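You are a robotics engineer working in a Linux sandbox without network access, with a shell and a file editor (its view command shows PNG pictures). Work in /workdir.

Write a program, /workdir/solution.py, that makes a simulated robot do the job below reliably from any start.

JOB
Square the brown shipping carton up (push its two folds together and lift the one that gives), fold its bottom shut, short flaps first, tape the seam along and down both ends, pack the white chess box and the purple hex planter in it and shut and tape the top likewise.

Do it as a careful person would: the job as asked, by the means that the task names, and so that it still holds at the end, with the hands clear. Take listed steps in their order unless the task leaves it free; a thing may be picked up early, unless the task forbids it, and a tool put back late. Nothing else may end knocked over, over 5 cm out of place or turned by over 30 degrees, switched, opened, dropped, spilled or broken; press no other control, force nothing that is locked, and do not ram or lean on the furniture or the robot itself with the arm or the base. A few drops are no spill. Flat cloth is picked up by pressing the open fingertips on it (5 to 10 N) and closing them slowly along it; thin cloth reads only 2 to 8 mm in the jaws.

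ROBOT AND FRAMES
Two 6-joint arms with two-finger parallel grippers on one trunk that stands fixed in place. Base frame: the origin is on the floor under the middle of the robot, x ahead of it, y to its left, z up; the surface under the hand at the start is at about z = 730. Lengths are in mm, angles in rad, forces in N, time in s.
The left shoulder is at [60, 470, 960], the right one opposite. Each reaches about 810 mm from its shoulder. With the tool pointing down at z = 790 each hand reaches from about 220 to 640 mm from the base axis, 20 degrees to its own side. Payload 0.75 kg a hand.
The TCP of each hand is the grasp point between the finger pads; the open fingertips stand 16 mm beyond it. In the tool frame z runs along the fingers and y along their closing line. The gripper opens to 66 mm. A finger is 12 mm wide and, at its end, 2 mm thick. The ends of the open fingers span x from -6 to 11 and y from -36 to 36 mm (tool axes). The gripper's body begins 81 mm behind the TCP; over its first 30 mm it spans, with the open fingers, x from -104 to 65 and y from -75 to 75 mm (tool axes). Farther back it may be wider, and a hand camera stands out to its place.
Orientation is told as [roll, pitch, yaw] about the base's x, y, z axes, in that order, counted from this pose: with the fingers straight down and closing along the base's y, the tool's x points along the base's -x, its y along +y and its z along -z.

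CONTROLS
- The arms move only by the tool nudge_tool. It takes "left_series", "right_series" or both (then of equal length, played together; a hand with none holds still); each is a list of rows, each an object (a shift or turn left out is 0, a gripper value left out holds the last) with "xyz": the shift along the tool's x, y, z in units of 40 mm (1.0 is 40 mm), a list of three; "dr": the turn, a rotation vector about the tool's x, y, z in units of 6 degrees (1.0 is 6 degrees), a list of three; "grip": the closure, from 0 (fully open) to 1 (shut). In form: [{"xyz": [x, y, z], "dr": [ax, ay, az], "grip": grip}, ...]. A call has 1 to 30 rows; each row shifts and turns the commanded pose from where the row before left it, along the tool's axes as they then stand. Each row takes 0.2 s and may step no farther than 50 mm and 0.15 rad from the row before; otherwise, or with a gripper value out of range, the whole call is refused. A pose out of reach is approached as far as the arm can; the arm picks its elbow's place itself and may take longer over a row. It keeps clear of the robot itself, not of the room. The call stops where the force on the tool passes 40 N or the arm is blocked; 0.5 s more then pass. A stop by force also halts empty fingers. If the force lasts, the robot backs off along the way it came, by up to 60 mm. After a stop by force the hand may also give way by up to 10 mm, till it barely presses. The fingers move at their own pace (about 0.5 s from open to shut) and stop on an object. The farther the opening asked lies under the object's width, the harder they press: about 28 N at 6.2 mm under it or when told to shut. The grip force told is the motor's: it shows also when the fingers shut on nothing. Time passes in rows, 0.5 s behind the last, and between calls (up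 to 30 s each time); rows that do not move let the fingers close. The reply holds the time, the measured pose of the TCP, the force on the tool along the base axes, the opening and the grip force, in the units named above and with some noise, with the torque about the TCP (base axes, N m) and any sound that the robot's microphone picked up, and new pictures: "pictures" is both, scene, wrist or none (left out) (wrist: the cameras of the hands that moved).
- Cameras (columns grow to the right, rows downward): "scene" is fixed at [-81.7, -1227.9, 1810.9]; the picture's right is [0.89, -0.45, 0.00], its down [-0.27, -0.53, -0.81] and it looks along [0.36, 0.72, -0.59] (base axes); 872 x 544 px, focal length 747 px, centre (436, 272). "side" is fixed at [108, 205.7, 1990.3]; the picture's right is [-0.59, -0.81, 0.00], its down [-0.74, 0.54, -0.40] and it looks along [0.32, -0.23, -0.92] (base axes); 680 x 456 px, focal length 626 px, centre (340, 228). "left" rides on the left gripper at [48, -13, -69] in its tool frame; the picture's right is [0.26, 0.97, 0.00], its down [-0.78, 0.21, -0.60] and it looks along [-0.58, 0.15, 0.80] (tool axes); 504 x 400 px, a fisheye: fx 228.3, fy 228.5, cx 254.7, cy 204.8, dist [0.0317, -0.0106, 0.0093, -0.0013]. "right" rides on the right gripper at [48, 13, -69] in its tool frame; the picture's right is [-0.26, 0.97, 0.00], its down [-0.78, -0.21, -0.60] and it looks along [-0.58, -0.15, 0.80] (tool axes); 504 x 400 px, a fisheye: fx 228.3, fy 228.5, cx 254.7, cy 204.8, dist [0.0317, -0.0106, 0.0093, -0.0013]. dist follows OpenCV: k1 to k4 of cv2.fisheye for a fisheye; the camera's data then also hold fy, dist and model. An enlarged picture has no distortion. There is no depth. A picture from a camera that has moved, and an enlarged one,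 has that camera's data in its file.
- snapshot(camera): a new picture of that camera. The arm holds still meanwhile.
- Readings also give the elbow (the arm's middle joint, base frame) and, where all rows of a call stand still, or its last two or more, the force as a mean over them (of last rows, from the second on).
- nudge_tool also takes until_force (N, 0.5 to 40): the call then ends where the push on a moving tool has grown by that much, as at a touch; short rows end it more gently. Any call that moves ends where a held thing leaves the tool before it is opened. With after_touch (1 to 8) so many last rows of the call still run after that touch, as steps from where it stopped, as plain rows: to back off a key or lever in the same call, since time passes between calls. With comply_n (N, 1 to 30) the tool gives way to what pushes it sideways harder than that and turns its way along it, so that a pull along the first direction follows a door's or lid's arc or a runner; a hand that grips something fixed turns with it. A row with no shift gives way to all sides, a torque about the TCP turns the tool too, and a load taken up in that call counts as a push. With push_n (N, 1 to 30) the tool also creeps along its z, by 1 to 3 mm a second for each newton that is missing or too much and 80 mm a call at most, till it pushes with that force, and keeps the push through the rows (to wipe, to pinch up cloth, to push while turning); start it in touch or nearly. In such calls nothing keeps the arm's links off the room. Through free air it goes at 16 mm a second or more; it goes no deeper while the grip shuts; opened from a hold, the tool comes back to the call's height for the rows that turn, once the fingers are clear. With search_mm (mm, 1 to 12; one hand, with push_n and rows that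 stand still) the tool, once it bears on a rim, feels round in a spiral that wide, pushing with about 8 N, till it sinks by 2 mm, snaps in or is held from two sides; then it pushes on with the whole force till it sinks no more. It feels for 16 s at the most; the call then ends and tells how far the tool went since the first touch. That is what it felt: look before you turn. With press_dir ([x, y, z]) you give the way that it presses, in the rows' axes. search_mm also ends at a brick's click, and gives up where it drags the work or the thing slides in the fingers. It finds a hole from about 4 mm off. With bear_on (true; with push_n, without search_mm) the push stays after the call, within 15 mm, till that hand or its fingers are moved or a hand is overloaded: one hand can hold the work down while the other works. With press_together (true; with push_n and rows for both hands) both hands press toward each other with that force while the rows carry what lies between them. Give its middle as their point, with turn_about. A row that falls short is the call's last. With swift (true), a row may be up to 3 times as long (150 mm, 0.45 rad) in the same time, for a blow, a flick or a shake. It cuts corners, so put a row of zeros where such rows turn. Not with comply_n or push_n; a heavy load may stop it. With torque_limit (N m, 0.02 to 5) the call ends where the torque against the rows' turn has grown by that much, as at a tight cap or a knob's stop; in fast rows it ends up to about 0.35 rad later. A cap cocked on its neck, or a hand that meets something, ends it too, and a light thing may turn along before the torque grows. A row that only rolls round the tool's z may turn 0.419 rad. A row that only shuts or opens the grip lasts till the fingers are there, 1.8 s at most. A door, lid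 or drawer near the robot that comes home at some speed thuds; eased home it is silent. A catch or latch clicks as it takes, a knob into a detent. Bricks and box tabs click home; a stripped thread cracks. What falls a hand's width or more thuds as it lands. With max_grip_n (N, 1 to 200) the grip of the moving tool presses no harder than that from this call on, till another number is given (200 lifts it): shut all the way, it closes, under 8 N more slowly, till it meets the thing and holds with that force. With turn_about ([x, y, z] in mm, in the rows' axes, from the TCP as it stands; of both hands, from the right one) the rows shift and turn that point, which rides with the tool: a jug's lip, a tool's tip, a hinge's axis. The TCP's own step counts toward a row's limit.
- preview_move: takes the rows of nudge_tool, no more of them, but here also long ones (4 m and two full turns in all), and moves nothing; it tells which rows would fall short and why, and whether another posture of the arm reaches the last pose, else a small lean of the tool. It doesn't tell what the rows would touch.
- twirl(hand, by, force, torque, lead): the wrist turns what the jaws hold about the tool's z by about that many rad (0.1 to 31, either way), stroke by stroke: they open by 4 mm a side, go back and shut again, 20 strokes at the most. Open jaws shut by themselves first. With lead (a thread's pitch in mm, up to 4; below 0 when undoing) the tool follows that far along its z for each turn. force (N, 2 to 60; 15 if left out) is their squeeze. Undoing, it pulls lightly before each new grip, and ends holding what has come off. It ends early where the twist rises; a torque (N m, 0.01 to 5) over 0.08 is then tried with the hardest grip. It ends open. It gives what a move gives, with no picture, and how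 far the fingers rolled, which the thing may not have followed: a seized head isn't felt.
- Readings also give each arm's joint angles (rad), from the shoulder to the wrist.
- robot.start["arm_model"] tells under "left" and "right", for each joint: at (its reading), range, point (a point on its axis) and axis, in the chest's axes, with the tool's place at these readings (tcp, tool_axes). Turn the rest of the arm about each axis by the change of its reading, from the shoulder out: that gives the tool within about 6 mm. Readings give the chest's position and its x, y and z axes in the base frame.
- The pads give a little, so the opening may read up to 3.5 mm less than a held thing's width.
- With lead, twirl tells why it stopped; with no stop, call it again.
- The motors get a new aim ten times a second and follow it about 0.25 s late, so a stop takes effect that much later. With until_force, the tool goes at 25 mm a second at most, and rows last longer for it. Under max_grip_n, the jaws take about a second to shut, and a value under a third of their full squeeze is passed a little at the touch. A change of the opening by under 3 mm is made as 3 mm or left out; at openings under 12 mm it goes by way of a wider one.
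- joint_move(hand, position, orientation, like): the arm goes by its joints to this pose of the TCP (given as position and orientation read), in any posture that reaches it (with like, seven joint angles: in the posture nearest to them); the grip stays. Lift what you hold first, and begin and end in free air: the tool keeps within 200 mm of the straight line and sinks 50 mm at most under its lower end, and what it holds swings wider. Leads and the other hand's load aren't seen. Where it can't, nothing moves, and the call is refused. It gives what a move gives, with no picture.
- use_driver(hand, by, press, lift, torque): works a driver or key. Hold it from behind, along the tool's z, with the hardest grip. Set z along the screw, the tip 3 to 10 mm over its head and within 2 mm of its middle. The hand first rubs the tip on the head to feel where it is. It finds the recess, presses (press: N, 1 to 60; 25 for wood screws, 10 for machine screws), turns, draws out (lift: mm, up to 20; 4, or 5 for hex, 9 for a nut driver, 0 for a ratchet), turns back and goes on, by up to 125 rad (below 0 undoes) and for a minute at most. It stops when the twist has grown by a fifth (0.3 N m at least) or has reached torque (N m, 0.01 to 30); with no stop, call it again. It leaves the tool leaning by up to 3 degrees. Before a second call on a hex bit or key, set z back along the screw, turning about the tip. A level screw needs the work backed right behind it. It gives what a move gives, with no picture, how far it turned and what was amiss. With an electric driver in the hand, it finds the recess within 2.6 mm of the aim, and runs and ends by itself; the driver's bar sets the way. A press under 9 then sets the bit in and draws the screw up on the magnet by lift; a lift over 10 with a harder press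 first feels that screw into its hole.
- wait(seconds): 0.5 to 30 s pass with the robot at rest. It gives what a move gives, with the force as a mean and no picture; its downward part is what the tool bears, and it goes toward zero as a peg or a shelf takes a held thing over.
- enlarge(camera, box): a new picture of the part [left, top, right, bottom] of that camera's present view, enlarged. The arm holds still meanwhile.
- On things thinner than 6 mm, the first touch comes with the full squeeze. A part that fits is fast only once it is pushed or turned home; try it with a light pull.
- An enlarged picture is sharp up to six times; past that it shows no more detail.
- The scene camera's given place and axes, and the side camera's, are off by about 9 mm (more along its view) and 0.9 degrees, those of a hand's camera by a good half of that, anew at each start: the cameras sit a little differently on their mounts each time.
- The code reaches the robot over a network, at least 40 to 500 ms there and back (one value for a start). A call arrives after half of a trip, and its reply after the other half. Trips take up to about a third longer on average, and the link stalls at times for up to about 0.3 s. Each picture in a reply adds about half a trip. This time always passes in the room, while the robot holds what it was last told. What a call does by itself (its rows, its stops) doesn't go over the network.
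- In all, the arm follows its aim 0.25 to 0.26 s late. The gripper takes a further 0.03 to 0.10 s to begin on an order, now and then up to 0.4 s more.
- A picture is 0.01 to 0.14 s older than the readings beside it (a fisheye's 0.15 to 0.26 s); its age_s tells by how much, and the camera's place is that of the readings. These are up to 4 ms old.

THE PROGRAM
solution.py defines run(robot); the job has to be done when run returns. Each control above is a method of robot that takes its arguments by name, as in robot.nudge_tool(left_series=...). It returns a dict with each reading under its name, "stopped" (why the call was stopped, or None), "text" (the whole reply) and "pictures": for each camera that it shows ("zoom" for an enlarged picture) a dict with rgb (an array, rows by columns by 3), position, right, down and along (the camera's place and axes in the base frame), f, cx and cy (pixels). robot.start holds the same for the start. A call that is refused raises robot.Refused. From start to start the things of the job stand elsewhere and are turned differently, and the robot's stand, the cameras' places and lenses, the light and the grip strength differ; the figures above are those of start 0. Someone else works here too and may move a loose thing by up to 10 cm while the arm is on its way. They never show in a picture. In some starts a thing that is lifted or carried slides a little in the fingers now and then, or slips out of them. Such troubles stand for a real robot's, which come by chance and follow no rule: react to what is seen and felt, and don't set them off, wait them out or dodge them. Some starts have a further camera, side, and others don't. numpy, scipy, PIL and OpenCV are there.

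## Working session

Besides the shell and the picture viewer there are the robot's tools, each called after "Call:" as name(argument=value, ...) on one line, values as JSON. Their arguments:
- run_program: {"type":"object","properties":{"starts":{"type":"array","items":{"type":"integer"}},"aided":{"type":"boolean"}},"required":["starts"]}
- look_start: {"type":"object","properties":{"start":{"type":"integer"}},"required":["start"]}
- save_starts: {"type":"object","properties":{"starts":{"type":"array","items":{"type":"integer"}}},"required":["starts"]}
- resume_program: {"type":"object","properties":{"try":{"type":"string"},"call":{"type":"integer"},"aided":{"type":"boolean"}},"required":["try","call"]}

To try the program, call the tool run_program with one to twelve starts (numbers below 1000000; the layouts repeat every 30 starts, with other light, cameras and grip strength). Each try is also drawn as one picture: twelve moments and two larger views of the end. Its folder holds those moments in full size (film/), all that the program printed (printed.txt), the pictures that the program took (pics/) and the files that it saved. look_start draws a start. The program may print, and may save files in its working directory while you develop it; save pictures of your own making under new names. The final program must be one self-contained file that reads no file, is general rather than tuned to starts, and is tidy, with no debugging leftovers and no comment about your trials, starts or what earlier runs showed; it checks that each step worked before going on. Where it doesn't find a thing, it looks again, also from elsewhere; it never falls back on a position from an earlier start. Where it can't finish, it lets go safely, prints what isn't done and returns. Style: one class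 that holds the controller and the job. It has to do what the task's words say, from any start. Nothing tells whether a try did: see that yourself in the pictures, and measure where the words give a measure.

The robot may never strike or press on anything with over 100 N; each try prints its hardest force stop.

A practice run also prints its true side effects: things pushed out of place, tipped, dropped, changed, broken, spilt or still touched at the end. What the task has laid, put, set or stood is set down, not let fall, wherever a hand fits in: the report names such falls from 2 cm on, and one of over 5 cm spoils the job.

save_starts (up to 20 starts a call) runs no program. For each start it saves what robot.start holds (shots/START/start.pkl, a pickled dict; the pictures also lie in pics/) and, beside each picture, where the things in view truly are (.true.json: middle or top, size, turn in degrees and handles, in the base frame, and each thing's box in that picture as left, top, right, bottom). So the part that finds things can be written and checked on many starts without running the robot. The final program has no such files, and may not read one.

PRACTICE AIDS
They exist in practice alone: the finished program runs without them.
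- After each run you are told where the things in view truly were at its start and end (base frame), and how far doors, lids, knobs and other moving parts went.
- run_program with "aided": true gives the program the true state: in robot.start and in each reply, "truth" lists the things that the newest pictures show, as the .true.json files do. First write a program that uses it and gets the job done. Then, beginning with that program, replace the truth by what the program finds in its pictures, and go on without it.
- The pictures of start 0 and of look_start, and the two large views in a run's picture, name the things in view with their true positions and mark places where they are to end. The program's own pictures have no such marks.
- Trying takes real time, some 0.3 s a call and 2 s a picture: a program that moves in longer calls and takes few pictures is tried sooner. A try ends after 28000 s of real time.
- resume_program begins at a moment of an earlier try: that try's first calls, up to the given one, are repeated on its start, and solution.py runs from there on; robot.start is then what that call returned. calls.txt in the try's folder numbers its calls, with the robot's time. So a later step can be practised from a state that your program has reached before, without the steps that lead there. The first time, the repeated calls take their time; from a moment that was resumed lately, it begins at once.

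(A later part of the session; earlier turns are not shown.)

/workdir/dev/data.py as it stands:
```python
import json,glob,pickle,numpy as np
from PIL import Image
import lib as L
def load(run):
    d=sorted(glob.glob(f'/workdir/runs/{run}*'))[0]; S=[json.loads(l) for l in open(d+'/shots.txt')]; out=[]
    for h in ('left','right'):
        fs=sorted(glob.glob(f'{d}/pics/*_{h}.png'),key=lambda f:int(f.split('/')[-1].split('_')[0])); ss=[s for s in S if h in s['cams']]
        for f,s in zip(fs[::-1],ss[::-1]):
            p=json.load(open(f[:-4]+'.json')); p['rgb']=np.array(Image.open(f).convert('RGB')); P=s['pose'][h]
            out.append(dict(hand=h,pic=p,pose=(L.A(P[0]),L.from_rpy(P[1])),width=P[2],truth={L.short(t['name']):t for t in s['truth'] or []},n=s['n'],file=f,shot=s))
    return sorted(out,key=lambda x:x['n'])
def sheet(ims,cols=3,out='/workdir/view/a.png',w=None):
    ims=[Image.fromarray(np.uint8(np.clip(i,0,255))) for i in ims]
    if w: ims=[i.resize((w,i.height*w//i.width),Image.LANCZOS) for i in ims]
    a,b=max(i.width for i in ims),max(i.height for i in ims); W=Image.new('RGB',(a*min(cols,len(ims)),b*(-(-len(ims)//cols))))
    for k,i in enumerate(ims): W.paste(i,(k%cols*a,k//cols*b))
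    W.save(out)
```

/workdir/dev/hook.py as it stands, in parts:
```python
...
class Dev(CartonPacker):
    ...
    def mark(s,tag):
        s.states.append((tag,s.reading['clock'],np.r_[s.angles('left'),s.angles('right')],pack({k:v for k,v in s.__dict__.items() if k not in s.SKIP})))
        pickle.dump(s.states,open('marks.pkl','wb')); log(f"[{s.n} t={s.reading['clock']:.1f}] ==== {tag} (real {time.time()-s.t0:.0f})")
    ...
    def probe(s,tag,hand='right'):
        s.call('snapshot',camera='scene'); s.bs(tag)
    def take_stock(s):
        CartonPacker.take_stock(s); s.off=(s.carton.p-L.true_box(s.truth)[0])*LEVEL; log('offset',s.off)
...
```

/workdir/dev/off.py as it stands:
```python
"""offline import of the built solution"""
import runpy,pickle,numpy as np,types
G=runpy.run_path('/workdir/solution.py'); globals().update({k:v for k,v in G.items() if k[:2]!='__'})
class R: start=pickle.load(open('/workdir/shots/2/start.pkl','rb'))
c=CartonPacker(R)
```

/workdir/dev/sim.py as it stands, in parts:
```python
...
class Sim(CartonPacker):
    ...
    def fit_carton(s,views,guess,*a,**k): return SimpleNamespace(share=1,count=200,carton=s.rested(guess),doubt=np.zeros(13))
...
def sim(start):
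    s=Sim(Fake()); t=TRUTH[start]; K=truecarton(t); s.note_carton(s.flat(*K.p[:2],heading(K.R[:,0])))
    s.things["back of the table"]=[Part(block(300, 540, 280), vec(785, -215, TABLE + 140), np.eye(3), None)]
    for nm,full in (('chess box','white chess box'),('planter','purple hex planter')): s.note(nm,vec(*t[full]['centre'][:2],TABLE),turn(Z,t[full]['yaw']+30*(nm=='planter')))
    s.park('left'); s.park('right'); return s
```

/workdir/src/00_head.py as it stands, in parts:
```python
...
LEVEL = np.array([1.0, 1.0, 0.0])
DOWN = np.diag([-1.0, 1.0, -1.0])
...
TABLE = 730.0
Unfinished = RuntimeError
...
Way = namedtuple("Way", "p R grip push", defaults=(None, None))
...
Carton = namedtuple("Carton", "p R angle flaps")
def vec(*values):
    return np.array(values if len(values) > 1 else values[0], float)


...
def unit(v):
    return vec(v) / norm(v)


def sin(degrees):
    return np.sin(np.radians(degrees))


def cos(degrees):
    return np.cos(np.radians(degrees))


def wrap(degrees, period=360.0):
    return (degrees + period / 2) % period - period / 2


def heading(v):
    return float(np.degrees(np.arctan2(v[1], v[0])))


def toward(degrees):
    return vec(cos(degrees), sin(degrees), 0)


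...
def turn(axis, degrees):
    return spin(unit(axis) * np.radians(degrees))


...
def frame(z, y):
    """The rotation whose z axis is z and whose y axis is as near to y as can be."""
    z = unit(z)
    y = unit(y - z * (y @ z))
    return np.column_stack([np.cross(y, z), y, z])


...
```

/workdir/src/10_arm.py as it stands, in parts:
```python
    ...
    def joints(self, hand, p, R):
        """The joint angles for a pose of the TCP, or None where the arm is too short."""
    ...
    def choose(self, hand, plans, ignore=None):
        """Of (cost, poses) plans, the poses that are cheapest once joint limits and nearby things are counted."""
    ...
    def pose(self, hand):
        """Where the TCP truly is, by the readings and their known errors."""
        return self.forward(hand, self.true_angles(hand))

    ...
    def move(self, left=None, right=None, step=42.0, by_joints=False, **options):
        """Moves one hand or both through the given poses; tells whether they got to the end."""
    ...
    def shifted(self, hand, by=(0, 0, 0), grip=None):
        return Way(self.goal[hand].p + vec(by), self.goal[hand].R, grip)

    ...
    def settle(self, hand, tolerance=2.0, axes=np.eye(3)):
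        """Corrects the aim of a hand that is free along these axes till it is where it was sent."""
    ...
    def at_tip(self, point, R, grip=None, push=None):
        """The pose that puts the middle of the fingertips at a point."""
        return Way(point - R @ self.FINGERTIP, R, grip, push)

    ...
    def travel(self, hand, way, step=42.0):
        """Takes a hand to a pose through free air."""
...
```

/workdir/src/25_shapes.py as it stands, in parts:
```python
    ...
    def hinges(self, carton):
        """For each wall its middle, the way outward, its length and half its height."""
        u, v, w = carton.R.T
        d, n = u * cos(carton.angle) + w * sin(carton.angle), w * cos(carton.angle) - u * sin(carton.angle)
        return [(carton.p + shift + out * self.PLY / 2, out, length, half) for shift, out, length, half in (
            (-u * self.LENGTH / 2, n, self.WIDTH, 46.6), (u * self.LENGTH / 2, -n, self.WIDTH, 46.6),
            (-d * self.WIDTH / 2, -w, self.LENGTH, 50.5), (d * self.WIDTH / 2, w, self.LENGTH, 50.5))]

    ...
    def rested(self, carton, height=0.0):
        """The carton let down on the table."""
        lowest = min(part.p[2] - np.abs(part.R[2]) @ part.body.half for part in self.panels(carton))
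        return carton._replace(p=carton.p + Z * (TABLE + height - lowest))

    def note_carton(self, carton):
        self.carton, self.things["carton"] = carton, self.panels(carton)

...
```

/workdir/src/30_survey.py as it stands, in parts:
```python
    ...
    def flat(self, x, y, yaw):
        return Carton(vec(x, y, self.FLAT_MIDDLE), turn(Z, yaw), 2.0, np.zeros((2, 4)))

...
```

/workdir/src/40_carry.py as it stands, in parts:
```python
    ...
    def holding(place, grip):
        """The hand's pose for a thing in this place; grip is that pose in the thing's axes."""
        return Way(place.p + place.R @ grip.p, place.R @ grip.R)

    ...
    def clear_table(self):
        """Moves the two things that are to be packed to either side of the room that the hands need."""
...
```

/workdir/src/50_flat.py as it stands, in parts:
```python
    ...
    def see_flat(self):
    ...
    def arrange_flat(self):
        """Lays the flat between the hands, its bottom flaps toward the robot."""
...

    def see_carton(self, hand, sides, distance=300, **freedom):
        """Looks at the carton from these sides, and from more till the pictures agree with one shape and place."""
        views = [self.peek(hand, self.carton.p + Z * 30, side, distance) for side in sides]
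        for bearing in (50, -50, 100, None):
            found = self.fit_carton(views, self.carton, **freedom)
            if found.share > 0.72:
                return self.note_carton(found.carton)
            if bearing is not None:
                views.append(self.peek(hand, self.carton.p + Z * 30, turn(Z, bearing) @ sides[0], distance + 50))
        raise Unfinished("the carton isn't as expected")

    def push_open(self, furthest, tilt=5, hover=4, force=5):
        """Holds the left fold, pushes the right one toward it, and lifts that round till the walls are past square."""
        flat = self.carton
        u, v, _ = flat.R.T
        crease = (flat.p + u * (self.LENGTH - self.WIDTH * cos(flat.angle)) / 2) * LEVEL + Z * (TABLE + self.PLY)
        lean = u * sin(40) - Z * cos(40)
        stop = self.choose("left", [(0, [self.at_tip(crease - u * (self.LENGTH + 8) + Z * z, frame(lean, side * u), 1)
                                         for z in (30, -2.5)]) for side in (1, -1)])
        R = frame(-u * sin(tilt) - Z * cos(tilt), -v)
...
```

```bash
cd /workdir
python3 - <<'E'
s=open('src/50_flat.py').read()
a=s.index('    def push_open')
s=s[:a]+'''    def push_open(self, furthest, force):
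        """Holds the left fold, pushes the right one toward it, and lifts that round till the walls are past square."""
        u, v, _ = self.carton.R.T
        start = self.carton.angle
        crease = (self.carton.p + u * (self.LENGTH - self.WIDTH * cos(start)) / 2) * LEVEL + Z * (TABLE + self.PLY)
        lean = u * sin(40) - Z * cos(40)
        stop = self.choose("left", [(0, [self.at_tip(crease - u * (self.LENGTH + gap) + Z * z, frame(lean, side * u), 1)
                                         for gap, z in ((30, 30), (8, -2.5))]) for side in (1, -1)])
        R = frame(-u * sin(5) - Z * cos(5), -v)

        def arc(angle, push, radius=self.WIDTH, out=0):
            point = crease + (u * cos(angle) + Z * sin(angle)) * radius + u * out - Z * 4.7 * max(cos(angle), 0)
            return Way(point - R @ vec(-6, 0, 16), R, 1, -u * push)

        self.travel("left", stop[0])
        self.travel("right", arc(start, 0, out=20)._replace(p=arc(start, 0, out=20).p + Z * 30))
        self.move(left=stop[1]._replace(push=-Z * 10), right=arc(start, 0, out=20), step=10)
        self.settle("right", 1.0)
        self.move(right=[arc(start, 0, out=2), arc(start, force if start < 30 else 2, out=-8)], step=6)
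        self.probe("pushed")
        crease = crease + u * np.clip((self.pose("right")[0] - arc(start, 0).p) @ u, -30, 0)
        plan = ((8, force, 140), (16, force, 140), (26, force * 0.8, 139), (36, force * 0.5, 138), (48, 2, 137),
                (62, 1.5, 136), (76, 1, 135), (90, 1, 135))
        self.move(right=[arc(*step) for step in plan[:3] if step[0] > start] or arc(start, 2), step=5)
        self.probe("lifted")
        self.move(right=[arc(*step) for step in plan[3:] if step[0] > start] or arc(start, 2), step=8)
        self.probe("90")
        self.move(left=[self.shifted("left", by) for by in (Z * 12, Z * 50 - u * 60, Z * 130 - u * 150)], step=25)
        self.move(right=[arc(angle, 0, 135) for angle in np.linspace(100, furthest, 5)], step=10)
        self.probe("over")
        self.move(right=[*(arc(angle, 0, 139) for angle in np.linspace(furthest - 10, 92, 5)), arc(86, 0, 205)], step=14)
        self.note_carton(self.rested(self.carton._replace(p=crease - u * self.LENGTH / 2, angle=88.0)))

    def square(self):
        furthest = 143
        for force in (7, 10, 6, 12, 8):
            self.push_open(furthest, force)
            self.see_carton("right", [vec(-1, -0.2, 0.8), vec(-0.2, -0.6, 1)], angles=(88, 60, 2), angle=15)
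            if self.carton.angle > 80:
                return
            if self.carton.angle < 10:
                self.note_carton(self.flat(*self.carton.p[:2], heading(self.carton.R[:, 0])))
                self.arrange_flat()
        raise Unfinished("the carton doesn't stay square")

    WORK_PLACE, WORK_HEADING = vec(350, -125, 0), -42.0

    def stand_up(self):
        """Pinches the upper wall through the near opening, and stands the tube on its far flaps."""
        tube = self.carton
        u, v, _ = tube.R.T
        edge = self.hinges(tube)[3][0] - v * 120.5

        def hook(inward, height, tilt):
            along, up = v * cos(tilt) - Z * sin(tilt), v * sin(tilt) + Z * cos(tilt)
            return Way(edge + v * inward + Z * height - along * 16 + up * 33, frame(along, up), 0)

        def raised(share, height):
            M = turn(Z, wrap(self.WORK_HEADING - heading(u)) * max(0, 2 * share - 1)) @ turn(-u, 90 * min(1, 2 * share))
            return self.rested(tube._replace(p=tube.p + (self.WORK_PLACE - tube.p) * share, R=M @ tube.R), height)

        grip = Way((edge + v * 72 - tube.p) @ tube.R, tube.R.T @ frame(v, Z))
        self.travel("right", hook(-20, 60, 46))
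        self.move(right=hook(-20, -22, 40), step=20)
        self.settle("right")
        self.move(right=[hook(10, -25, 34), hook(45, -26, 24), hook(80, -25, 14)], step=15)
        self.grip("right", 1)
        self.probe("pinched")
        self.move(right=[self.holding(raised(share, 26), grip) for share in np.linspace(0.1, 1, 19)], step=25)
        self.probe("raised")
        self.move(right=self.holding(raised(1, -1), grip), step=8)
        self.grip("right", 0.6)
        self.move(right=self.shifted("right", Z * 120))
        self.note_carton(raised(1, 0))
'''
s=s.replace('''    def see_carton(self, hand, sides, distance=300, **freedom):''','''    def see_carton(self, hand, sides, distance=300, angles=(), **freedom):''')
s=s.replace('''            found = self.fit_carton(views, self.carton, **freedom)
            if found.share > 0.72:
                return self.note_carton(found.carton)
''','''            for angle in angles or [self.carton.angle]:
                found = self.fit_carton(views, self.carton._replace(angle=angle), **freedom)
                if found.share < 0.8:
                    found = self.fit_carton(views, found.carton, **freedom, reaches=(40, 32, 24, 16, 10, 6, 4, 3))
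                if found.share > 0.75:
                    return self.note_carton(found.carton)
''')
open('src/50_flat.py','w').write(s)
E
cat > src/60_flaps.py <<'E'

    # ------------------------------------------------------------------ the flaps

    def upper_end(self):
        return int(self.carton.R[2, 1] > 0)

    def rim(self):
        """The middle of the standing carton's rim, and the ways along its seam (to the left) and across it."""
        along = self.carton.R[:, 0] * np.sign(self.carton.R[:, 0] @ toward(125))
        return self.carton.p + Z * 50.5, along, np.cross(along, Z)

    def expect(self, wall, angle):
        flaps = self.carton.flaps.copy()
        flaps[self.upper_end(), wall] = angle
        self.note_carton(self.carton._replace(flaps=flaps))

    def see_standing(self, hand="right", doubt=6):
        """Updates the standing carton's place, squareness and upper flaps."""
        _, along, across = self.rim()
        flaps = np.full((2, 4), 0.5)
        flaps[self.upper_end()] = doubt
        near = unit((self.SHOULDER[hand] - self.carton.p) * LEVEL)
        self.see_carton(hand, [Z + 0.7 * turn(Z, bearing) @ near for bearing in (-40, 50)], 290, angle=4, flaps=flaps)

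    def fold(self, wall, path):
        """Runs a finger's back over a flap's edge and follows it inward.

        The path gives that finger's tip: how far inward of and above the crease, its tilt, and the grip's closure.
        """
        middle, out, _, half = self.hinges(self.carton)[wall]
        crease = middle + Z * half - out * self.PLY / 2

        def way(inward, height, tilt, grip, side, skew):
            ahead = turn(Z, skew) @ out
            along, across = ahead * sin(tilt) - Z * cos(tilt), -ahead * cos(tilt) - Z * sin(tilt)
            return self.at_tip(crease - out * inward + Z * height - across * 33 * (1 - grip), frame(along, side * across), grip)

        skews = (0,) if wall < 2 else range(-45, 46, 15)
        ways = self.choose("right", [(abs(skew) / 3, [way(*step, side, skew) for step in path])
                                     for side in (1, -1) for skew in skews])
        self.travel("right", ways[0]._replace(p=ways[0].p + Z * 25))
        self.move(right=ways[0], step=15)
        self.settle("right")
        self.move(right=ways[1:], step=10)
        self.probe(f"folded {wall}")

    def fold_short_flap(self, wall):
        """Folds a short flap in and pinches it against its wall, so that it springs back no farther than level."""
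        self.fold(wall, [(-48, 66, 45, 0), (-28, 53, 45, 0), (-8, 47, 45, 0), (16, 38, 45, 0), (36, 22, 38, 0),
                         (45, 5, 22, 0), (40, -10, 8, 0), (32, -22, 0, 0), (20, -22, 0, 0.45), (8, -22, 0, 0.75),
                         (5, -22, 0, 1)])
        self.grip("right", 0.5)
        self.move(right=self.shifted("right", Z * 125))
        self.expect(wall, 88)

    def fold_long_flap(self, wall):
        self.fold(wall, [(-48, 66, 46, 0), (-28, 53, 46, 0), (-8, 47, 46, 0), (14, 38, 45, 0), (30, 24, 35, 0),
                         (43, 11, 25, 0), (48, 2, 18, 0)])
        inward = -self.hinges(self.carton)[wall][1]
        self.move(right=[self.shifted("right", by) for by in (Z * 28 - inward * 4, Z * 75 - inward * 18)], step=20)
        self.expect(wall, 43)

    def fold_flaps(self):
        _, along, across = self.rim()
        outward = [hinge[1] for hinge in self.hinges(self.carton)]
        for wall in sorted((0, 1), key=lambda wall: -outward[wall] @ along):
            self.fold_short_flap(wall)
            self.see_standing()
        self.mark("short")
        for wall in sorted((2, 3), key=lambda wall: outward[wall] @ across):
            self.fold_long_flap(wall)
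            self.see_standing()
E
cat > tests/t.py <<'E'
def test(c):
    c.take_stock(); c.mark('surveyed')
    c.clear_table(); c.mark('cleared')
    c.travel("left", Way(vec(400, 150, 920), DOWN)); c.see_flat()
    c.arrange_flat(); c.mark('arranged')
    c.square(); c.mark('square')
    c.stand_up(); c.see_standing(); c.mark('standing')
    c.fold_flaps(); c.mark('folded')
E
tools/build tests/t.py; cat > /tmp/a.py <<'E'
exec(open('dev/vis.py').read()); exec(open('dev/sim.py').read())
import time,traceback
Sim.probe=Sim.mark=lambda *a:0
for st in (2,):
    s=sim(st); t0=time.time()
    try: s.clear_table(); t1=s.robot.t; s.travel("left", Way(vec(400, 150, 920), DOWN)); s.arrange_flat(); s.square(); s.stand_up(); s.see_standing(); s.fold_flaps(); print(st,round(t1),round(s.robot.t),round(time.time()-t0),end='; ')
    except Exception as e: print(st,'FAIL',traceback.format_exc()[-630:])
E
python3 /tmp/a.py
cat > tools/l <<'E'
#!/bin/bash
# short logs, from a mark on: l [mark] [run]
cd /workdir; tools/lgs $2 | awk -v m="==== $1" '/^#/{print; on=(m=="==== ")} index($0,m){on=1} /Error|Traceback|STOP/{if(!on)print} on&&!/^#/{print}' | sed 's/ u([-0-9,]*) v([-0-9,]*)//; s/ B\[[-0?]* [-0?]* [-0?]* [-0?]*\]//; s/ T\[[-0?]* [-0?]* [-0?]* [-0?]*\]//; s/([-012]*,[-012]*,[-012]*,[-012]*)//g' | grep -v "locate.*True" | cut -c1-200
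E
chmod +x tools/l
```

```text
1255 solution.py
2 FAIL                          ~~~~~~~~~~^^
  File "/workdir/solution.py", line 1098, in stand_up
    self.move(right=[self.holding(raised(share, 26), grip) for share in np.linspace(0.1, 1, 19)], step=25)
    ~~~~~~~~~^^^^^^^^^^^^^^^^^^^^^^^^^^^^^^^^^^^^^^^^^^^^^^^^^^^^^^^^^^^^^^^^^^^^^^^^^^^^^^^^^^^^^^^^^^^^^
  File "/workdir/solution.py", line 294, in move
    planned = {h: self.aims(h, poses[h]) for h in routes}
                  ~~~~~~~~~^^^^^^^^^^^^^
  File "/workdir/solution.py", line 280, in aims
    raise Unfinished(f"the {hand} hand can't reach {way.p.round()}")
RuntimeError: the right hand can't reach [413. -82. 980.]
```

```bash
cd /workdir; cat > /tmp/b.py <<'E'
exec(open('dev/vis.py').read()); exec(open('dev/sim.py').read())
Sim.probe=Sim.mark=lambda *a:0
s=sim(2); s.note_carton(s.rested(Carton(vec(415,-95,0),turn(Z,-90),88.,np.zeros((2,4)))))
def mv(left=None,right=None,**k):
    for w in (right if isinstance(right,list) else [right])[::2]: print(w.p.round(),s.joints('right',w.p,w.R))
    return True
s.move=mv; s.travel=lambda *a:0; s.settle=lambda *a:0; s.grip=lambda *a:0
s.stand_up()
E
python3 /tmp/b.py
```

```text
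[283. -97. 889.] [ 1.38  0.35  1.97 -1.11  1.   -2.6 ]
[310. -97. 887.] [ 1.35  0.4   1.97 -1.26  1.02 -2.5 ]
[367. -97. 887.] [ 1.28  0.58  1.94 -1.66  1.2  -2.21]
[ 385. -100.  947.] [ 1.22  0.4   1.91 -1.56  1.11 -2.45]
[ 405. -103.  974.] [ 1.11  0.29  1.76 -1.11  0.94 -2.97]
[ 425. -106.  980.] [ 0.97  0.32  1.53 -0.62  1.    2.81]
[ 442. -109.  964.] [ 0.84  0.46  1.28 -0.25  1.21  2.48]
[ 454. -112.  927.] [ 0.74  0.67  1.   -0.    1.47  2.31]
[ 447. -103.  927.] [ 0.76  0.68  0.99 -0.    1.47  2.16]
[438. -95. 927.] [ 0.78  0.67  1.   -0.    1.47  2.02]
[427. -87. 927.] [ 0.81  0.67  1.01 -0.    1.46  1.88]
[414. -79. 927.] [ 0.83  0.65  1.04 -0.    1.45  1.73]
[400. -73. 927.] [ 0.86  0.63  1.08 -0.    1.44  1.6 ]
[400. -73. 900.] [ 0.86  0.65  1.13 -0.    1.36  1.6 ]
[ 330. -470. 1170.] [ 0.   -0.23  1.45  0.    1.93  0.  ]
```

```bash
cd /workdir; python3 - <<'E'
s=open('src/50_flat.py').read()
s=s.replace("frame(along, up), 0)","frame(along, -up), 0)").replace("tube.R.T @ frame(v, Z))","tube.R.T @ frame(v, -Z))")
open('src/50_flat.py','w').write(s)
E
tools/build tests/t.py; python3 /tmp/a.py
```

```text
1255 solution.py
2 39 213 4; 
```

Call:
run_program(starts=[2,15,20], aided=true)

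```text
start 2: the program ran to its end; ended at 284 s after 149 calls; force stops 1, the hardest at 40 N; side effects: none; picture: runs/069_start2/film.png
truly, at the start (base frame, mm): brown shipping carton middle [385.0, -88.0, 732.0], turned -100.0 degrees; white chess box middle [536.0, 98.0, 749.0], turned -46.0 degrees; brown shipping carton inside top [341.0, -80.0, 803.0], turned -100.0 degrees; purple hex planter middle [477.0, 228.0, 751.0], turned -63.0 degrees; brown shipping carton back wall middle [361.0, -225.0, 741.0], turned to 178.0 degrees (shut 90.0, open 0.0); brown shipping carton back bottom flap middle [276.0, -211.0, 741.0], turned to 0.0 degrees (shut 90.0, open 0.0); brown shipping carton back top flap middle [447.0, -240.0, 741.0], turned to 0.0 degrees (shut 90.0, open 0.0); brown shipping carton right bottom flap middle [274.0, -246.0, 734.0], turned to -0.0 degrees (shut 90.0, open 0.0); brown shipping carton left wall middle [391.0, -53.0, 738.0], turned to 2.0 degrees (shut 90.0, open 0.0); brown shipping carton front bottom flap middle [300.0, -73.0, 732.0], turned to 0.0 degrees (shut 90.0, open 0.0); brown shipping carton front top flap middle [470.0, -102.0, 732.0], turned to 0.0 degrees (shut 90.0, open 0.0); brown shipping carton left bottom flap middle [310.0, -39.0, 738.0], turned to 0.0 degrees (shut 90.0, open 0.0); brown shipping carton left top flap middle [472.0, -67.0, 738.0], turned to 0.0 degrees (shut 90.0, open 0.0); carton leaflet middle [779.0, -173.0, 863.0], turned -94.0 degrees
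truly, at the end (base frame, mm): brown shipping carton middle [416.0, 122.0, 761.0], turned -98.0 degrees; white chess box middle [515.0, 224.0, 749.0], turned -95.0 degrees; brown shipping carton inside top [369.0, 108.0, 830.0], turned -98.0 degrees; purple hex planter middle [303.0, 205.0, 751.0], turned -57.0 degrees; brown shipping carton back wall middle [398.0, -10.0, 811.0], turned to 144.5 degrees (shut 90.0, open 0.0); brown shipping carton back top flap middle [484.0, -21.0, 811.0], turned to 0.0 degrees (shut 90.0, open 0.0); brown shipping carton right wall middle [394.0, -44.0, 755.0], turned to 35.5 degrees (shut 90.0, open 0.0); brown shipping carton back bottom flap middle [313.0, 2.0, 811.0], turned to 0.1 degrees (shut 90.0, open 0.0); brown shipping carton right top flap middle [475.0, -55.0, 755.0], turned to 0.7 degrees (shut 90.0, open 0.0); brown shipping carton left wall middle [420.0, 157.0, 817.0], turned to 35.5 degrees (shut 90.0, open 0.0); brown shipping carton left bottom flap middle [339.0, 168.0, 817.0], turned to 0.2 degrees (shut 90.0, open 0.0); brown shipping carton right bottom flap middle [312.0, -33.0, 755.0], turned to 0.2 degrees (shut 90.0, open 0.0); brown shipping carton left top flap middle [502.0, 146.0, 817.0], turned to 0.8 degrees (shut 90.0, open 0.0); brown shipping carton front bottom flap middle [330.0, 134.0, 761.0], turned to 0.4 degrees (shut 90.0, open 0.0); brown shipping carton front top flap middle [501.0, 111.0, 762.0], turned to 1.3 degrees (shut 90.0, open 0.0); carton leaflet middle [779.0, -173.0, 863.0], turned -94.0 degrees
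truly, parts that move: brown shipping carton back wall turns from 90 (shut) to 0 (open) degrees: 178 at the start, 90.9 to 178 on the way, 144.5 at the end; brown shipping carton back bottom flap turns from 90 (shut) to 0 (open) degrees: 0 at the start, 0 to 0.1 on the way, 0.1 at the end; brown shipping carton back top flap turns from 90 (shut) to 0 (open) degrees: 0 at the start, 0 to 0 on the way, 0 at the end; brown shipping carton right bottom flap turns from 90 (shut) to 0 (open) degrees: -0 at the start, -0.1 to 0.2 on the way, 0.2 at the end; brown shipping carton left wall turns from 90 (shut) to 0 (open) degrees: 2 at the start, 2 to 89.1 on the way, 35.5 at the end; brown shipping carton front bottom flap turns from 90 (shut) to 0 (open) degrees: 0 at the start, 0 to 0.4 on the way, 0.4 at the end; brown shipping carton front top flap turns from 90 (shut) to 0 (open) degrees: 0 at the start, 0 to 1.3 on the way, 1.3 at the end; brown shipping carton left bottom flap turns from 90 (shut) to 0 (open) degrees: 0 at the start, 0 to 0.2 on the way, 0.2 at the end

start 15: the program ran to its end; ended at 238 s after 123 calls; force stops 1, the hardest at 40 N; side effects: none; picture: runs/069_start15/film.png
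truly, at the start (base frame, mm): white chess box middle [287.0, 148.0, 749.0], turned 63.0 degrees; brown shipping carton inside top [403.0, -73.0, 803.0], turned -94.0 degrees; purple hex planter middle [470.0, 86.0, 751.0], turned 25.0 degrees; brown shipping carton back bottom flap middle [353.0, -210.0, 741.0], turned to 0.0 degrees (shut 90.0, open 0.0); brown shipping carton back wall middle [439.0, -216.0, 741.0], turned to 178.0 degrees (shut 90.0, open 0.0); brown shipping carton front bottom flap middle [362.0, -70.0, 732.0], turned to 0.0 degrees (shut 90.0, open 0.0); brown shipping carton back top flap middle [525.0, -221.0, 741.0], turned to 0.0 degrees (shut 90.0, open 0.0); brown shipping carton left bottom flap middle [368.0, -36.0, 738.0], turned to 0.0 degrees (shut 90.0, open 0.0); brown shipping carton left wall middle [450.0, -41.0, 738.0], turned to 2.0 degrees (shut 90.0, open 0.0); brown shipping carton front top flap middle [534.0, -82.0, 732.0], turned to 0.0 degrees (shut 90.0, open 0.0); brown shipping carton left top flap middle [532.0, -46.0, 738.0], turned to 0.0 degrees (shut 90.0, open 0.0)
truly, at the end (base frame, mm): brown shipping carton middle [445.0, 52.0, 732.0], turned -95.0 degrees; white chess box middle [299.0, 195.0, 749.0], turned 90.0 degrees; brown shipping carton inside top [400.0, 56.0, 804.0], turned -95.0 degrees; purple hex planter middle [524.0, 192.0, 751.0], turned 32.0 degrees; brown shipping carton back wall middle [434.0, -64.0, 813.0], turned to 146.4 degrees (shut 90.0, open 0.0); brown shipping carton back bottom flap middle [348.0, -56.0, 813.0], turned to 0.0 degrees (shut 90.0, open 0.0); brown shipping carton back top flap middle [520.0, -72.0, 813.0], turned to 0.0 degrees (shut 90.0, open 0.0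); brown shipping carton right top flap middle [512.0, -119.0, 771.0], turned to -0.1 degrees (shut 90.0, open 0.0); brown shipping carton left wall middle [449.0, 100.0, 774.0], turned to 33.6 degrees (shut 90.0, open 0.0); brown shipping carton left bottom flap middle [367.0, 107.0, 774.0], turned to 0.1 degrees (shut 90.0, open 0.0); brown shipping carton left top flap middle [531.0, 92.0, 774.0], turned to 0.1 degrees (shut 90.0, open 0.0); brown shipping carton front bottom flap middle [359.0, 60.0, 732.0], turned to -0.0 degrees (shut 90.0, open 0.0); brown shipping carton front top flap middle [531.0, 44.0, 732.0], turned to 0.2 degrees (shut 90.0, open 0.0); carton leaflet middle [822.0, -146.0, 863.0], turned -90.0 degrees
truly, parts that move: brown shipping carton back bottom flap turns from 90 (shut) to 0 (open) degrees: 0 at the start, 0 to 0 on the way, 0 at the end; brown shipping carton back wall turns from 90 (shut) to 0 (open) degrees: 178 at the start, 91.9 to 178 on the way, 146.4 at the end; brown shipping carton front bottom flap turns from 90 (shut) to 0 (open) degrees: 0 at the start, 0 to 0 on the way, -0 at the end; brown shipping carton back top flap turns from 90 (shut) to 0 (open) degrees: 0 at the start, 0 to 0 on the way, 0 at the end; brown shipping carton left bottom flap turns from 90 (shut) to 0 (open) degrees: 0 at the start, 0 to 0.1 on the way, 0.1 at the end; brown shipping carton left wall turns from 90 (shut) to 0 (open) degrees: 2 at the start, 2 to 88.1 on the way, 33.6 at the end; brown shipping carton front top flap turns from 90 (shut) to 0 (open) degrees: 0 at the start, 0 to 0.2 on the way, 0.2 at the end; brown shipping carton left top flap turns from 90 (shut) to 0 (open) degrees: 0 at the start, 0 to 0.1 on the way, 0.1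 at the end

start 20: the program ran to its end; ended at 205 s after 118 calls; force stops 0; side effects: none; picture: runs/069_start20/film.png
truly, at the start (base frame, mm): brown shipping carton middle [411.0, -107.0, 732.0], turned -83.0 degrees; white chess box middle [499.0, 151.0, 749.0], turned -10.0 degrees; brown shipping carton inside top [366.0, -112.0, 803.0], turned -83.0 degrees; purple hex planter middle [266.0, 120.0, 751.0], turned 178.0 degrees; brown shipping carton back bottom flap middle [342.0, -256.0, 741.0], turned to 0.0 degrees (shut 90.0, open 0.0); brown shipping carton back wall middle [428.0, -246.0, 741.0], turned to 178.0 degrees (shut 90.0, open 0.0); brown shipping carton right bottom flap middle [350.0, -291.0, 734.0], turned to -0.0 degrees (shut 90.0, open 0.0); brown shipping carton front bottom flap middle [325.0, -117.0, 732.0], turned to 0.0 degrees (shut 90.0, open 0.0); brown shipping carton right wall middle [432.0, -281.0, 734.0], turned to 2.0 degrees (shut 90.0, open 0.0); brown shipping carton left bottom flap middle [325.0, -82.0, 738.0], turned to 0.0 degrees (shut 90.0, open 0.0); brown shipping carton left wall middle [406.0, -72.0, 738.0], turned to 2.0 degrees (shut 90.0, open 0.0); brown shipping carton back top flap middle [514.0, -235.0, 741.0], turned to 0.0 degrees (shut 90.0, open 0.0); brown shipping carton right top flap middle [514.0, -270.0, 734.0], turned to -0.0 degrees (shut 90.0, open 0.0); brown shipping carton front top flap middle [496.0, -96.0, 732.0], turned to 0.0 degrees (shut 90.0, open 0.0); brown shipping carton left top flap middle [488.0, -62.0, 738.0], turned to 0.0 degrees (shut 90.0, open 0.0)
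truly, at the end (base frame, mm): brown shipping carton middle [422.0, 41.0, 752.0], turned -88.0 degrees; white chess box middle [514.0, 193.0, 749.0], turned -89.0 degrees; brown shipping carton inside top [378.0, 25.0, 822.0], turned -88.0 degrees; purple hex planter middle [299.0, 195.0, 751.0], turned 176.0 degrees; brown shipping carton left wall middle [421.0, 78.0, 801.0], turned to 31.7 degrees (shut 90.0, open 0.0); brown shipping carton left bottom flap middle [338.0, 76.0, 801.0], turned to 0.0 degrees (shut 90.0, open 0.0); brown shipping carton left top flap middle [503.0, 81.0, 801.0], turned to 0.0 degrees (shut 90.0, open 0.0); brown shipping carton front bottom flap middle [335.0, 38.0, 752.0], turned to 0.1 degrees (shut 90.0, open 0.0); brown shipping carton front top flap middle [508.0, 43.0, 752.0], turned to 0.1 degrees (shut 90.0, open 0.0); brown shipping carton back top flap middle [512.0, -89.0, 805.0], turned to 0.0 degrees (shut 90.0, open 0.0); brown shipping carton back wall middle [426.0, -91.0, 805.0], turned to 148.3 degrees (shut 90.0, open 0.0); brown shipping carton right top flap middle [509.0, -126.0, 756.0], turned to -0.1 degrees (shut 90.0, open 0.0); brown shipping carton right wall middle [427.0, -129.0, 756.0], turned to 31.7 degrees (shut 90.0, open 0.0); brown shipping carton back bottom flap middle [339.0, -94.0, 805.0], turned to 0.0 degrees (shut 90.0, open 0.0); brown shipping carton right bottom flap middle [344.0, -131.0, 756.0], turned to -0.0 degrees (shut 90.0, open 0.0); carton leaflet middle [787.0, -146.0, 863.0], turned -90.0 degrees
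truly, parts that move: brown shipping carton back bottom flap turns from 90 (shut) to 0 (open) degrees: 0 at the start, 0 to 0 on the way, 0 at the end; brown shipping carton back wall turns from 90 (shut) to 0 (open) degrees: 178 at the start, 91.6 to 178 on the way, 148.3 at the end; brown shipping carton right bottom flap turns from 90 (shut) to 0 (open) degrees: -0 at the start, -0 to -0 on the way, -0 at the end; brown shipping carton front bottom flap turns from 90 (shut) to 0 (open) degrees: 0 at the start, 0 to 0.1 on the way, 0.1 at the end; brown shipping carton right wall turns from 90 (shut) to 0 (open) degrees: 2 at the start, 2 to 88.4 on the way, 31.7 at the end; brown shipping carton left bottom flap turns from 90 (shut) to 0 (open) degrees: 0 at the start, 0 to 0 on the way, 0 at the end; brown shipping carton left wall turns from 90 (shut) to 0 (open) degrees: 2 at the start, 2 to 88.4 on the way, 31.7 at the end; brown shipping carton back top flap turns from 90 (shut) to 0 (open) degrees: 0 at the start, 0 to 0 on the way, 0 at the end
```

```bash
cd /workdir; tools/l arranged
```

```text
# 069_start2
[89 164.2] ==== arranged (real 97)
    STOP t=171.8 stopped in row 4 (left hand): the force on the tool passed its limit at 40 N (the readings are from after the
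[94 173.8] pushed w2 c(425,-139,736) |l p(434,55,745) lag(-7,-9,2) w0 |r p(413,-308,757) lag(1,-23,-8) w0
[96 178.1] lifted w2 c(423,-144,736) |l p(429,50,745) lag(-2,-4,2) w0 |r p(413,-265,817) lag(2,-29,-10) w0
[98 184.0] 90 w2 c(423,-144,736) |l p(429,50,744) lag(-2,-5,2) w0 |r p(419,-164,895) lag(-1,-5,-11) w0
[101 190.9] over w2 c(423,-145,736) |l p(432,197,882) lag(-1,-1,-6) w0 |r p(429,-60,843) lag(-7,-1,-12) w0
  carton 0.18/49 at(426,-51,803) az-91 w100  err(4,86,66) 0.6 true w2
  carton 0.18/49 at(426,-51,803) az-91 w100  err(4,86,66) 0.6 true w2
  carton 0.13/48 at(431,-82,789) az-88 w53  err(9,54,53) 4.2 true w2
  carton 0.40/111 at(425,-108,791) az-91 w55  err(3,28,55) 0.5 true w2
  carton 0.44/114 at(423,-56,735) az-91 w1  err(1,81,-1) 0.7 true w2
  carton 0.91/259 at(421,-134,735) az-91 w2  err(-1,2,-1) 0.6 true w2
  carton 1.00/99 at(413,-161,736) az-91 w2  err(0,1,0) 0.8 true w2
[121 227.4] pushed w2 c(416,-146,736) |l p(432,47,743) lag(-11,-16,1) w0 |r p(407,-317,751) lag(3,-20,-1) w0
[123 231.5] lifted w25 c(419,-133,763) |l p(438,52,743) lag(-18,-21,1) w0 |r p(410,-297,808) lag(1,-5,-2) w0
[125 237.3] 90 w88 c(424,-75,805) |l p(437,51,743) lag(-17,-20,1) w0 |r p(414,-178,890) lag(-1,1,-6) w0
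[128 244.7] over w34 c(418,-39,773) |l p(422,183,880) lag(1,-1,-7) w0 |r p(417,-69,834) lag(-2,0,-4) w0
  carton 0.29/66 at(417,-72,803) az-89 w96  err(0,-41,31) 2.1 true w34
  carton 0.29/66 at(417,-72,803) az-89 w96  err(0,-41,31) 2.1 true w34
  carton 0.98/226 at(416,-30,771) az-90 w33  err(-1,1,-1) 0.7 true w34
[143 272.9] pushed w36 c(418,-23,775) |l p(411,161,743) lag(1,-9,1) w0 |r p(412,-181,825) lag(4,-12,-4) w0
[145 274.8] lifted w36 c(420,-19,775) |l p(410,161,743) lag(2,-10,1) w0 |r p(415,-177,826) lag(0,-4,-4) w0
[147 280.0] 90 w89 c(422,33,805) |l p(415,162,743) lag(-3,-10,1) w0 |r p(421,-72,886) lag(-6,8,-2) w0
n.py", line 1245, in run
    try: test(s)
  File "solution.py", line 1253, in test
    c.square(); c.mark('square')
  File "solution.py", line 1066, in square
    self.push_open(furthest, force)
  File "solution.py", line 1058, in push_open
    self.move(right=[arc(angle, 0, 135) for angle in np.linspace(100, furthest, 5)], step=10)
  File "solution.py", line 294, in move
    planned = {h: self.aims(h, poses[h]) for h in routes}
  File "solution.py", line 280, in aims
    raise Unfinished(f"the {hand} hand can't reach {way.p.round()}")
RuntimeError: the right hand can't reach [416.  32. 843.]

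[149 283.4] end (real 188)
# 069_start15
[90 170.9] ==== arranged (real 103)
[98 182.9] pushed w2 c(426,-139,736) |l p(441,46,744) lag(-8,-12,0) w0 |r p(410,-316,753) lag(-3,-17,-3) w0
[100 187.0] lifted w26 c(433,-131,764) |l p(444,48,743) lag(-10,-14,1) w0 |r p(417,-301,810) lag(-7,-1,-4) w0
[102 192.8] 90 w88 c(439,-73,805) |l p(444,47,744) lag(-11,-13,0) w0 |r p(428,-183,889) lag(-12,7,-5) w0
[105 200.2] over w34 c(440,-6,773) |l p(442,185,871) lag(1,-1,2) w0 |r p(430,-64,835) lag(-7,-5,-5) w0
  carton 0.36/106 at(441,-60,802) az-93 w79  err(9,-55,30) 2.2 true w34
  carton 0.34/89 at(425,-9,788) az-99 w51  err(-7,-4,15) -4.1 true w34
  carton 0.93/302 at(433,-5,773) az-95 w34  err(1,-1,0) 0.2 true w34
    STOP t=225.9 stopped in row 4 (left hand): the force on the tool passed its limit at 40 N (the readings are from after the
[117 227.8] pushed w34 c(439,-6,773) |l p(443,191,744) lag(0,0,0) w0 |r p(419,-152,837) lag(-1,-16,-14) w0
[119 229.9] lifted w34 c(439,-6,773) |l p(443,191,744) lag(0,0,0) w0 |r p(420,-138,837) lag(0,-15,-15) w0
[121 235.1] 90 w34 c(439,-6,773) |l p(443,191,744) lag(0,0,0) w0 |r p(429,-29,901) lag(1,-8,-17) w0
n.py", line 1245, in run
    try: test(s)
  File "solution.py", line 1253, in test
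    c.square(); c.mark('square')
  File "solution.py", line 1066, in square
    self.push_open(furthest, force)
  File "solution.py", line 1058, in push_open
    self.move(right=[arc(angle, 0, 135) for angle in np.linspace(100, furthest, 5)], step=10)
  File "solution.py", line 294, in move
    planned = {h: self.aims(h, poses[h]) for h in routes}
  File "solution.py", line 280, in aims
    raise Unfinished(f"the {hand} hand can't reach {way.p.round()}")
RuntimeError: the right hand can't reach [435.  12. 875.]

[123 238.3] end (real 152)
# 069_start20
[86 146.3] ==== arranged (real 89)
[94 157.1] pushed w2 c(424,-145,736) |l p(421,39,742) lag(-5,-11,1) w0 |r p(419,-324,753) lag(-1,-16,-4) w0
[96 160.7] lifted w26 c(432,-135,764) |l p(427,43,742) lag(-11,-15,2) w0 |r p(425,-306,810) lag(-7,-3,-4) w0
[98 166.2] 90 w88 c(431,-76,805) |l p(429,43,743) lag(-13,-14,1) w0 |r p(426,-186,890) lag(-10,2,-6) w0
[101 172.9] over w32 c(424,-25,778) |l p(412,179,871) lag(2,-1,3) w0 |r p(420,-74,836) lag(-6,-2,-5) w0
  carton 0.30/64 at(424,-67,802) az-87 w102  err(8,-42,24) 1.2 true w32 tilt11
  carton 0.29/63 at(424,-67,802) az-87 w102  err(8,-42,24) 1.2 true w32 tilt11
  carton 0.15/46 at(424,-55,791) az-88 w56  err(8,-30,13) -0.1 true w32 tilt11
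  carton 0.50/135 at(418,-24,757) az-89 w19  err(3,1,-22) -0.2 true w32 tilt11
  carton 0.50/135 at(418,-24,757) az-89 w19  err(3,1,-22) -0.2 true w32 tilt11
  carton 0.50/136 at(418,-24,757) az-89 w19  err(3,1,-22) -0.2 true w32 tilt11
  carton 0.24/78 at(419,-68,803) az-88 w102  err(4,-43,24) 0.3 true w32 tilt11
  carton 0.24/79 at(419,-68,803) az-88 w102  err(4,-43,24) 0.4 true w32 tilt11
  carton 0.52/199 at(417,-23,757) az-88 w20  err(2,2,-21) -0.2 true w32 tilt11
  carton 0.52/199 at(417,-23,757) az-88 w19  err(2,2,-21) -0.2 true w32 tilt11
  carton 0.52/199 at(417,-23,757) az-88 w19  err(2,2,-21) -0.2 true w32 tilt11
  carton 0.52/199 at(417,-23,757) az-88 w19  err(2,2,-21) -0.2 true w32 tilt11
  carton 0.22/98 at(420,-68,803) az-88 w101  err(4,-43,24) -0.1 true w32 tilt11
  carton 0.22/98 at(420,-68,803) az-88 w101  err(4,-43,24) -0.0 true w32 tilt11
  carton 0.37/207 at(420,-26,765) az-92 w26  err(4,-1,-14) -3.2 true w32 tilt11
  carton 0.46/254 at(418,-23,757) az-89 w19  err(3,2,-21) -0.3 true w32 tilt11
  carton 0.34/207 at(419,-30,766) az-91 w27  err(4,-5,-13) -2.8 true w32 tilt11
  carton 0.46/254 at(418,-23,757) az-89 w19  err(3,2,-21) -0.3 true w32 tilt11
  carton 0.20/103 at(420,-61,803) az-88 w96  err(4,-36,25) 0.1 true w32 tilt11
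  carton 0.20/104 at(420,-61,803) az-88 w96  err(4,-36,25) 0.1 true w32 tilt11
  carton 0.24/141 at(413,-93,799) az-89 w66  err(-2,-68,20) -1.0 true w32 tilt11
  carton 0.24/139 at(413,-93,799) az-89 w66  err(-2,-68,20) -1.0 true w32 tilt11
  carton 0.42/270 at(420,-25,762) az-91 w23  err(4,0,-17) -2.2 true w32 tilt11
  carton 0.45/285 at(418,-23,758) az-89 w20  err(2,2,-21) -0.4 true w32 tilt11
Traceback (most recent call last):
  File "solution.py", line 1245, in run
    try: test(s)
  File "solution.py", line 1253, in test
    c.square(); c.mark('square')
  File "solution.py", line 1067, in square
    self.see_carton("right", [vec(-1, -0.2, 0.8), vec(-0.2, -0.6, 1)], angles=(88, 60, 2), angle=15)
  File "solution.py", line 1028, in see_carton
    raise Unfinished("the carton isn't as expected")
RuntimeError: the carton isn't as expected

[117 205.0] end (real 138)
```

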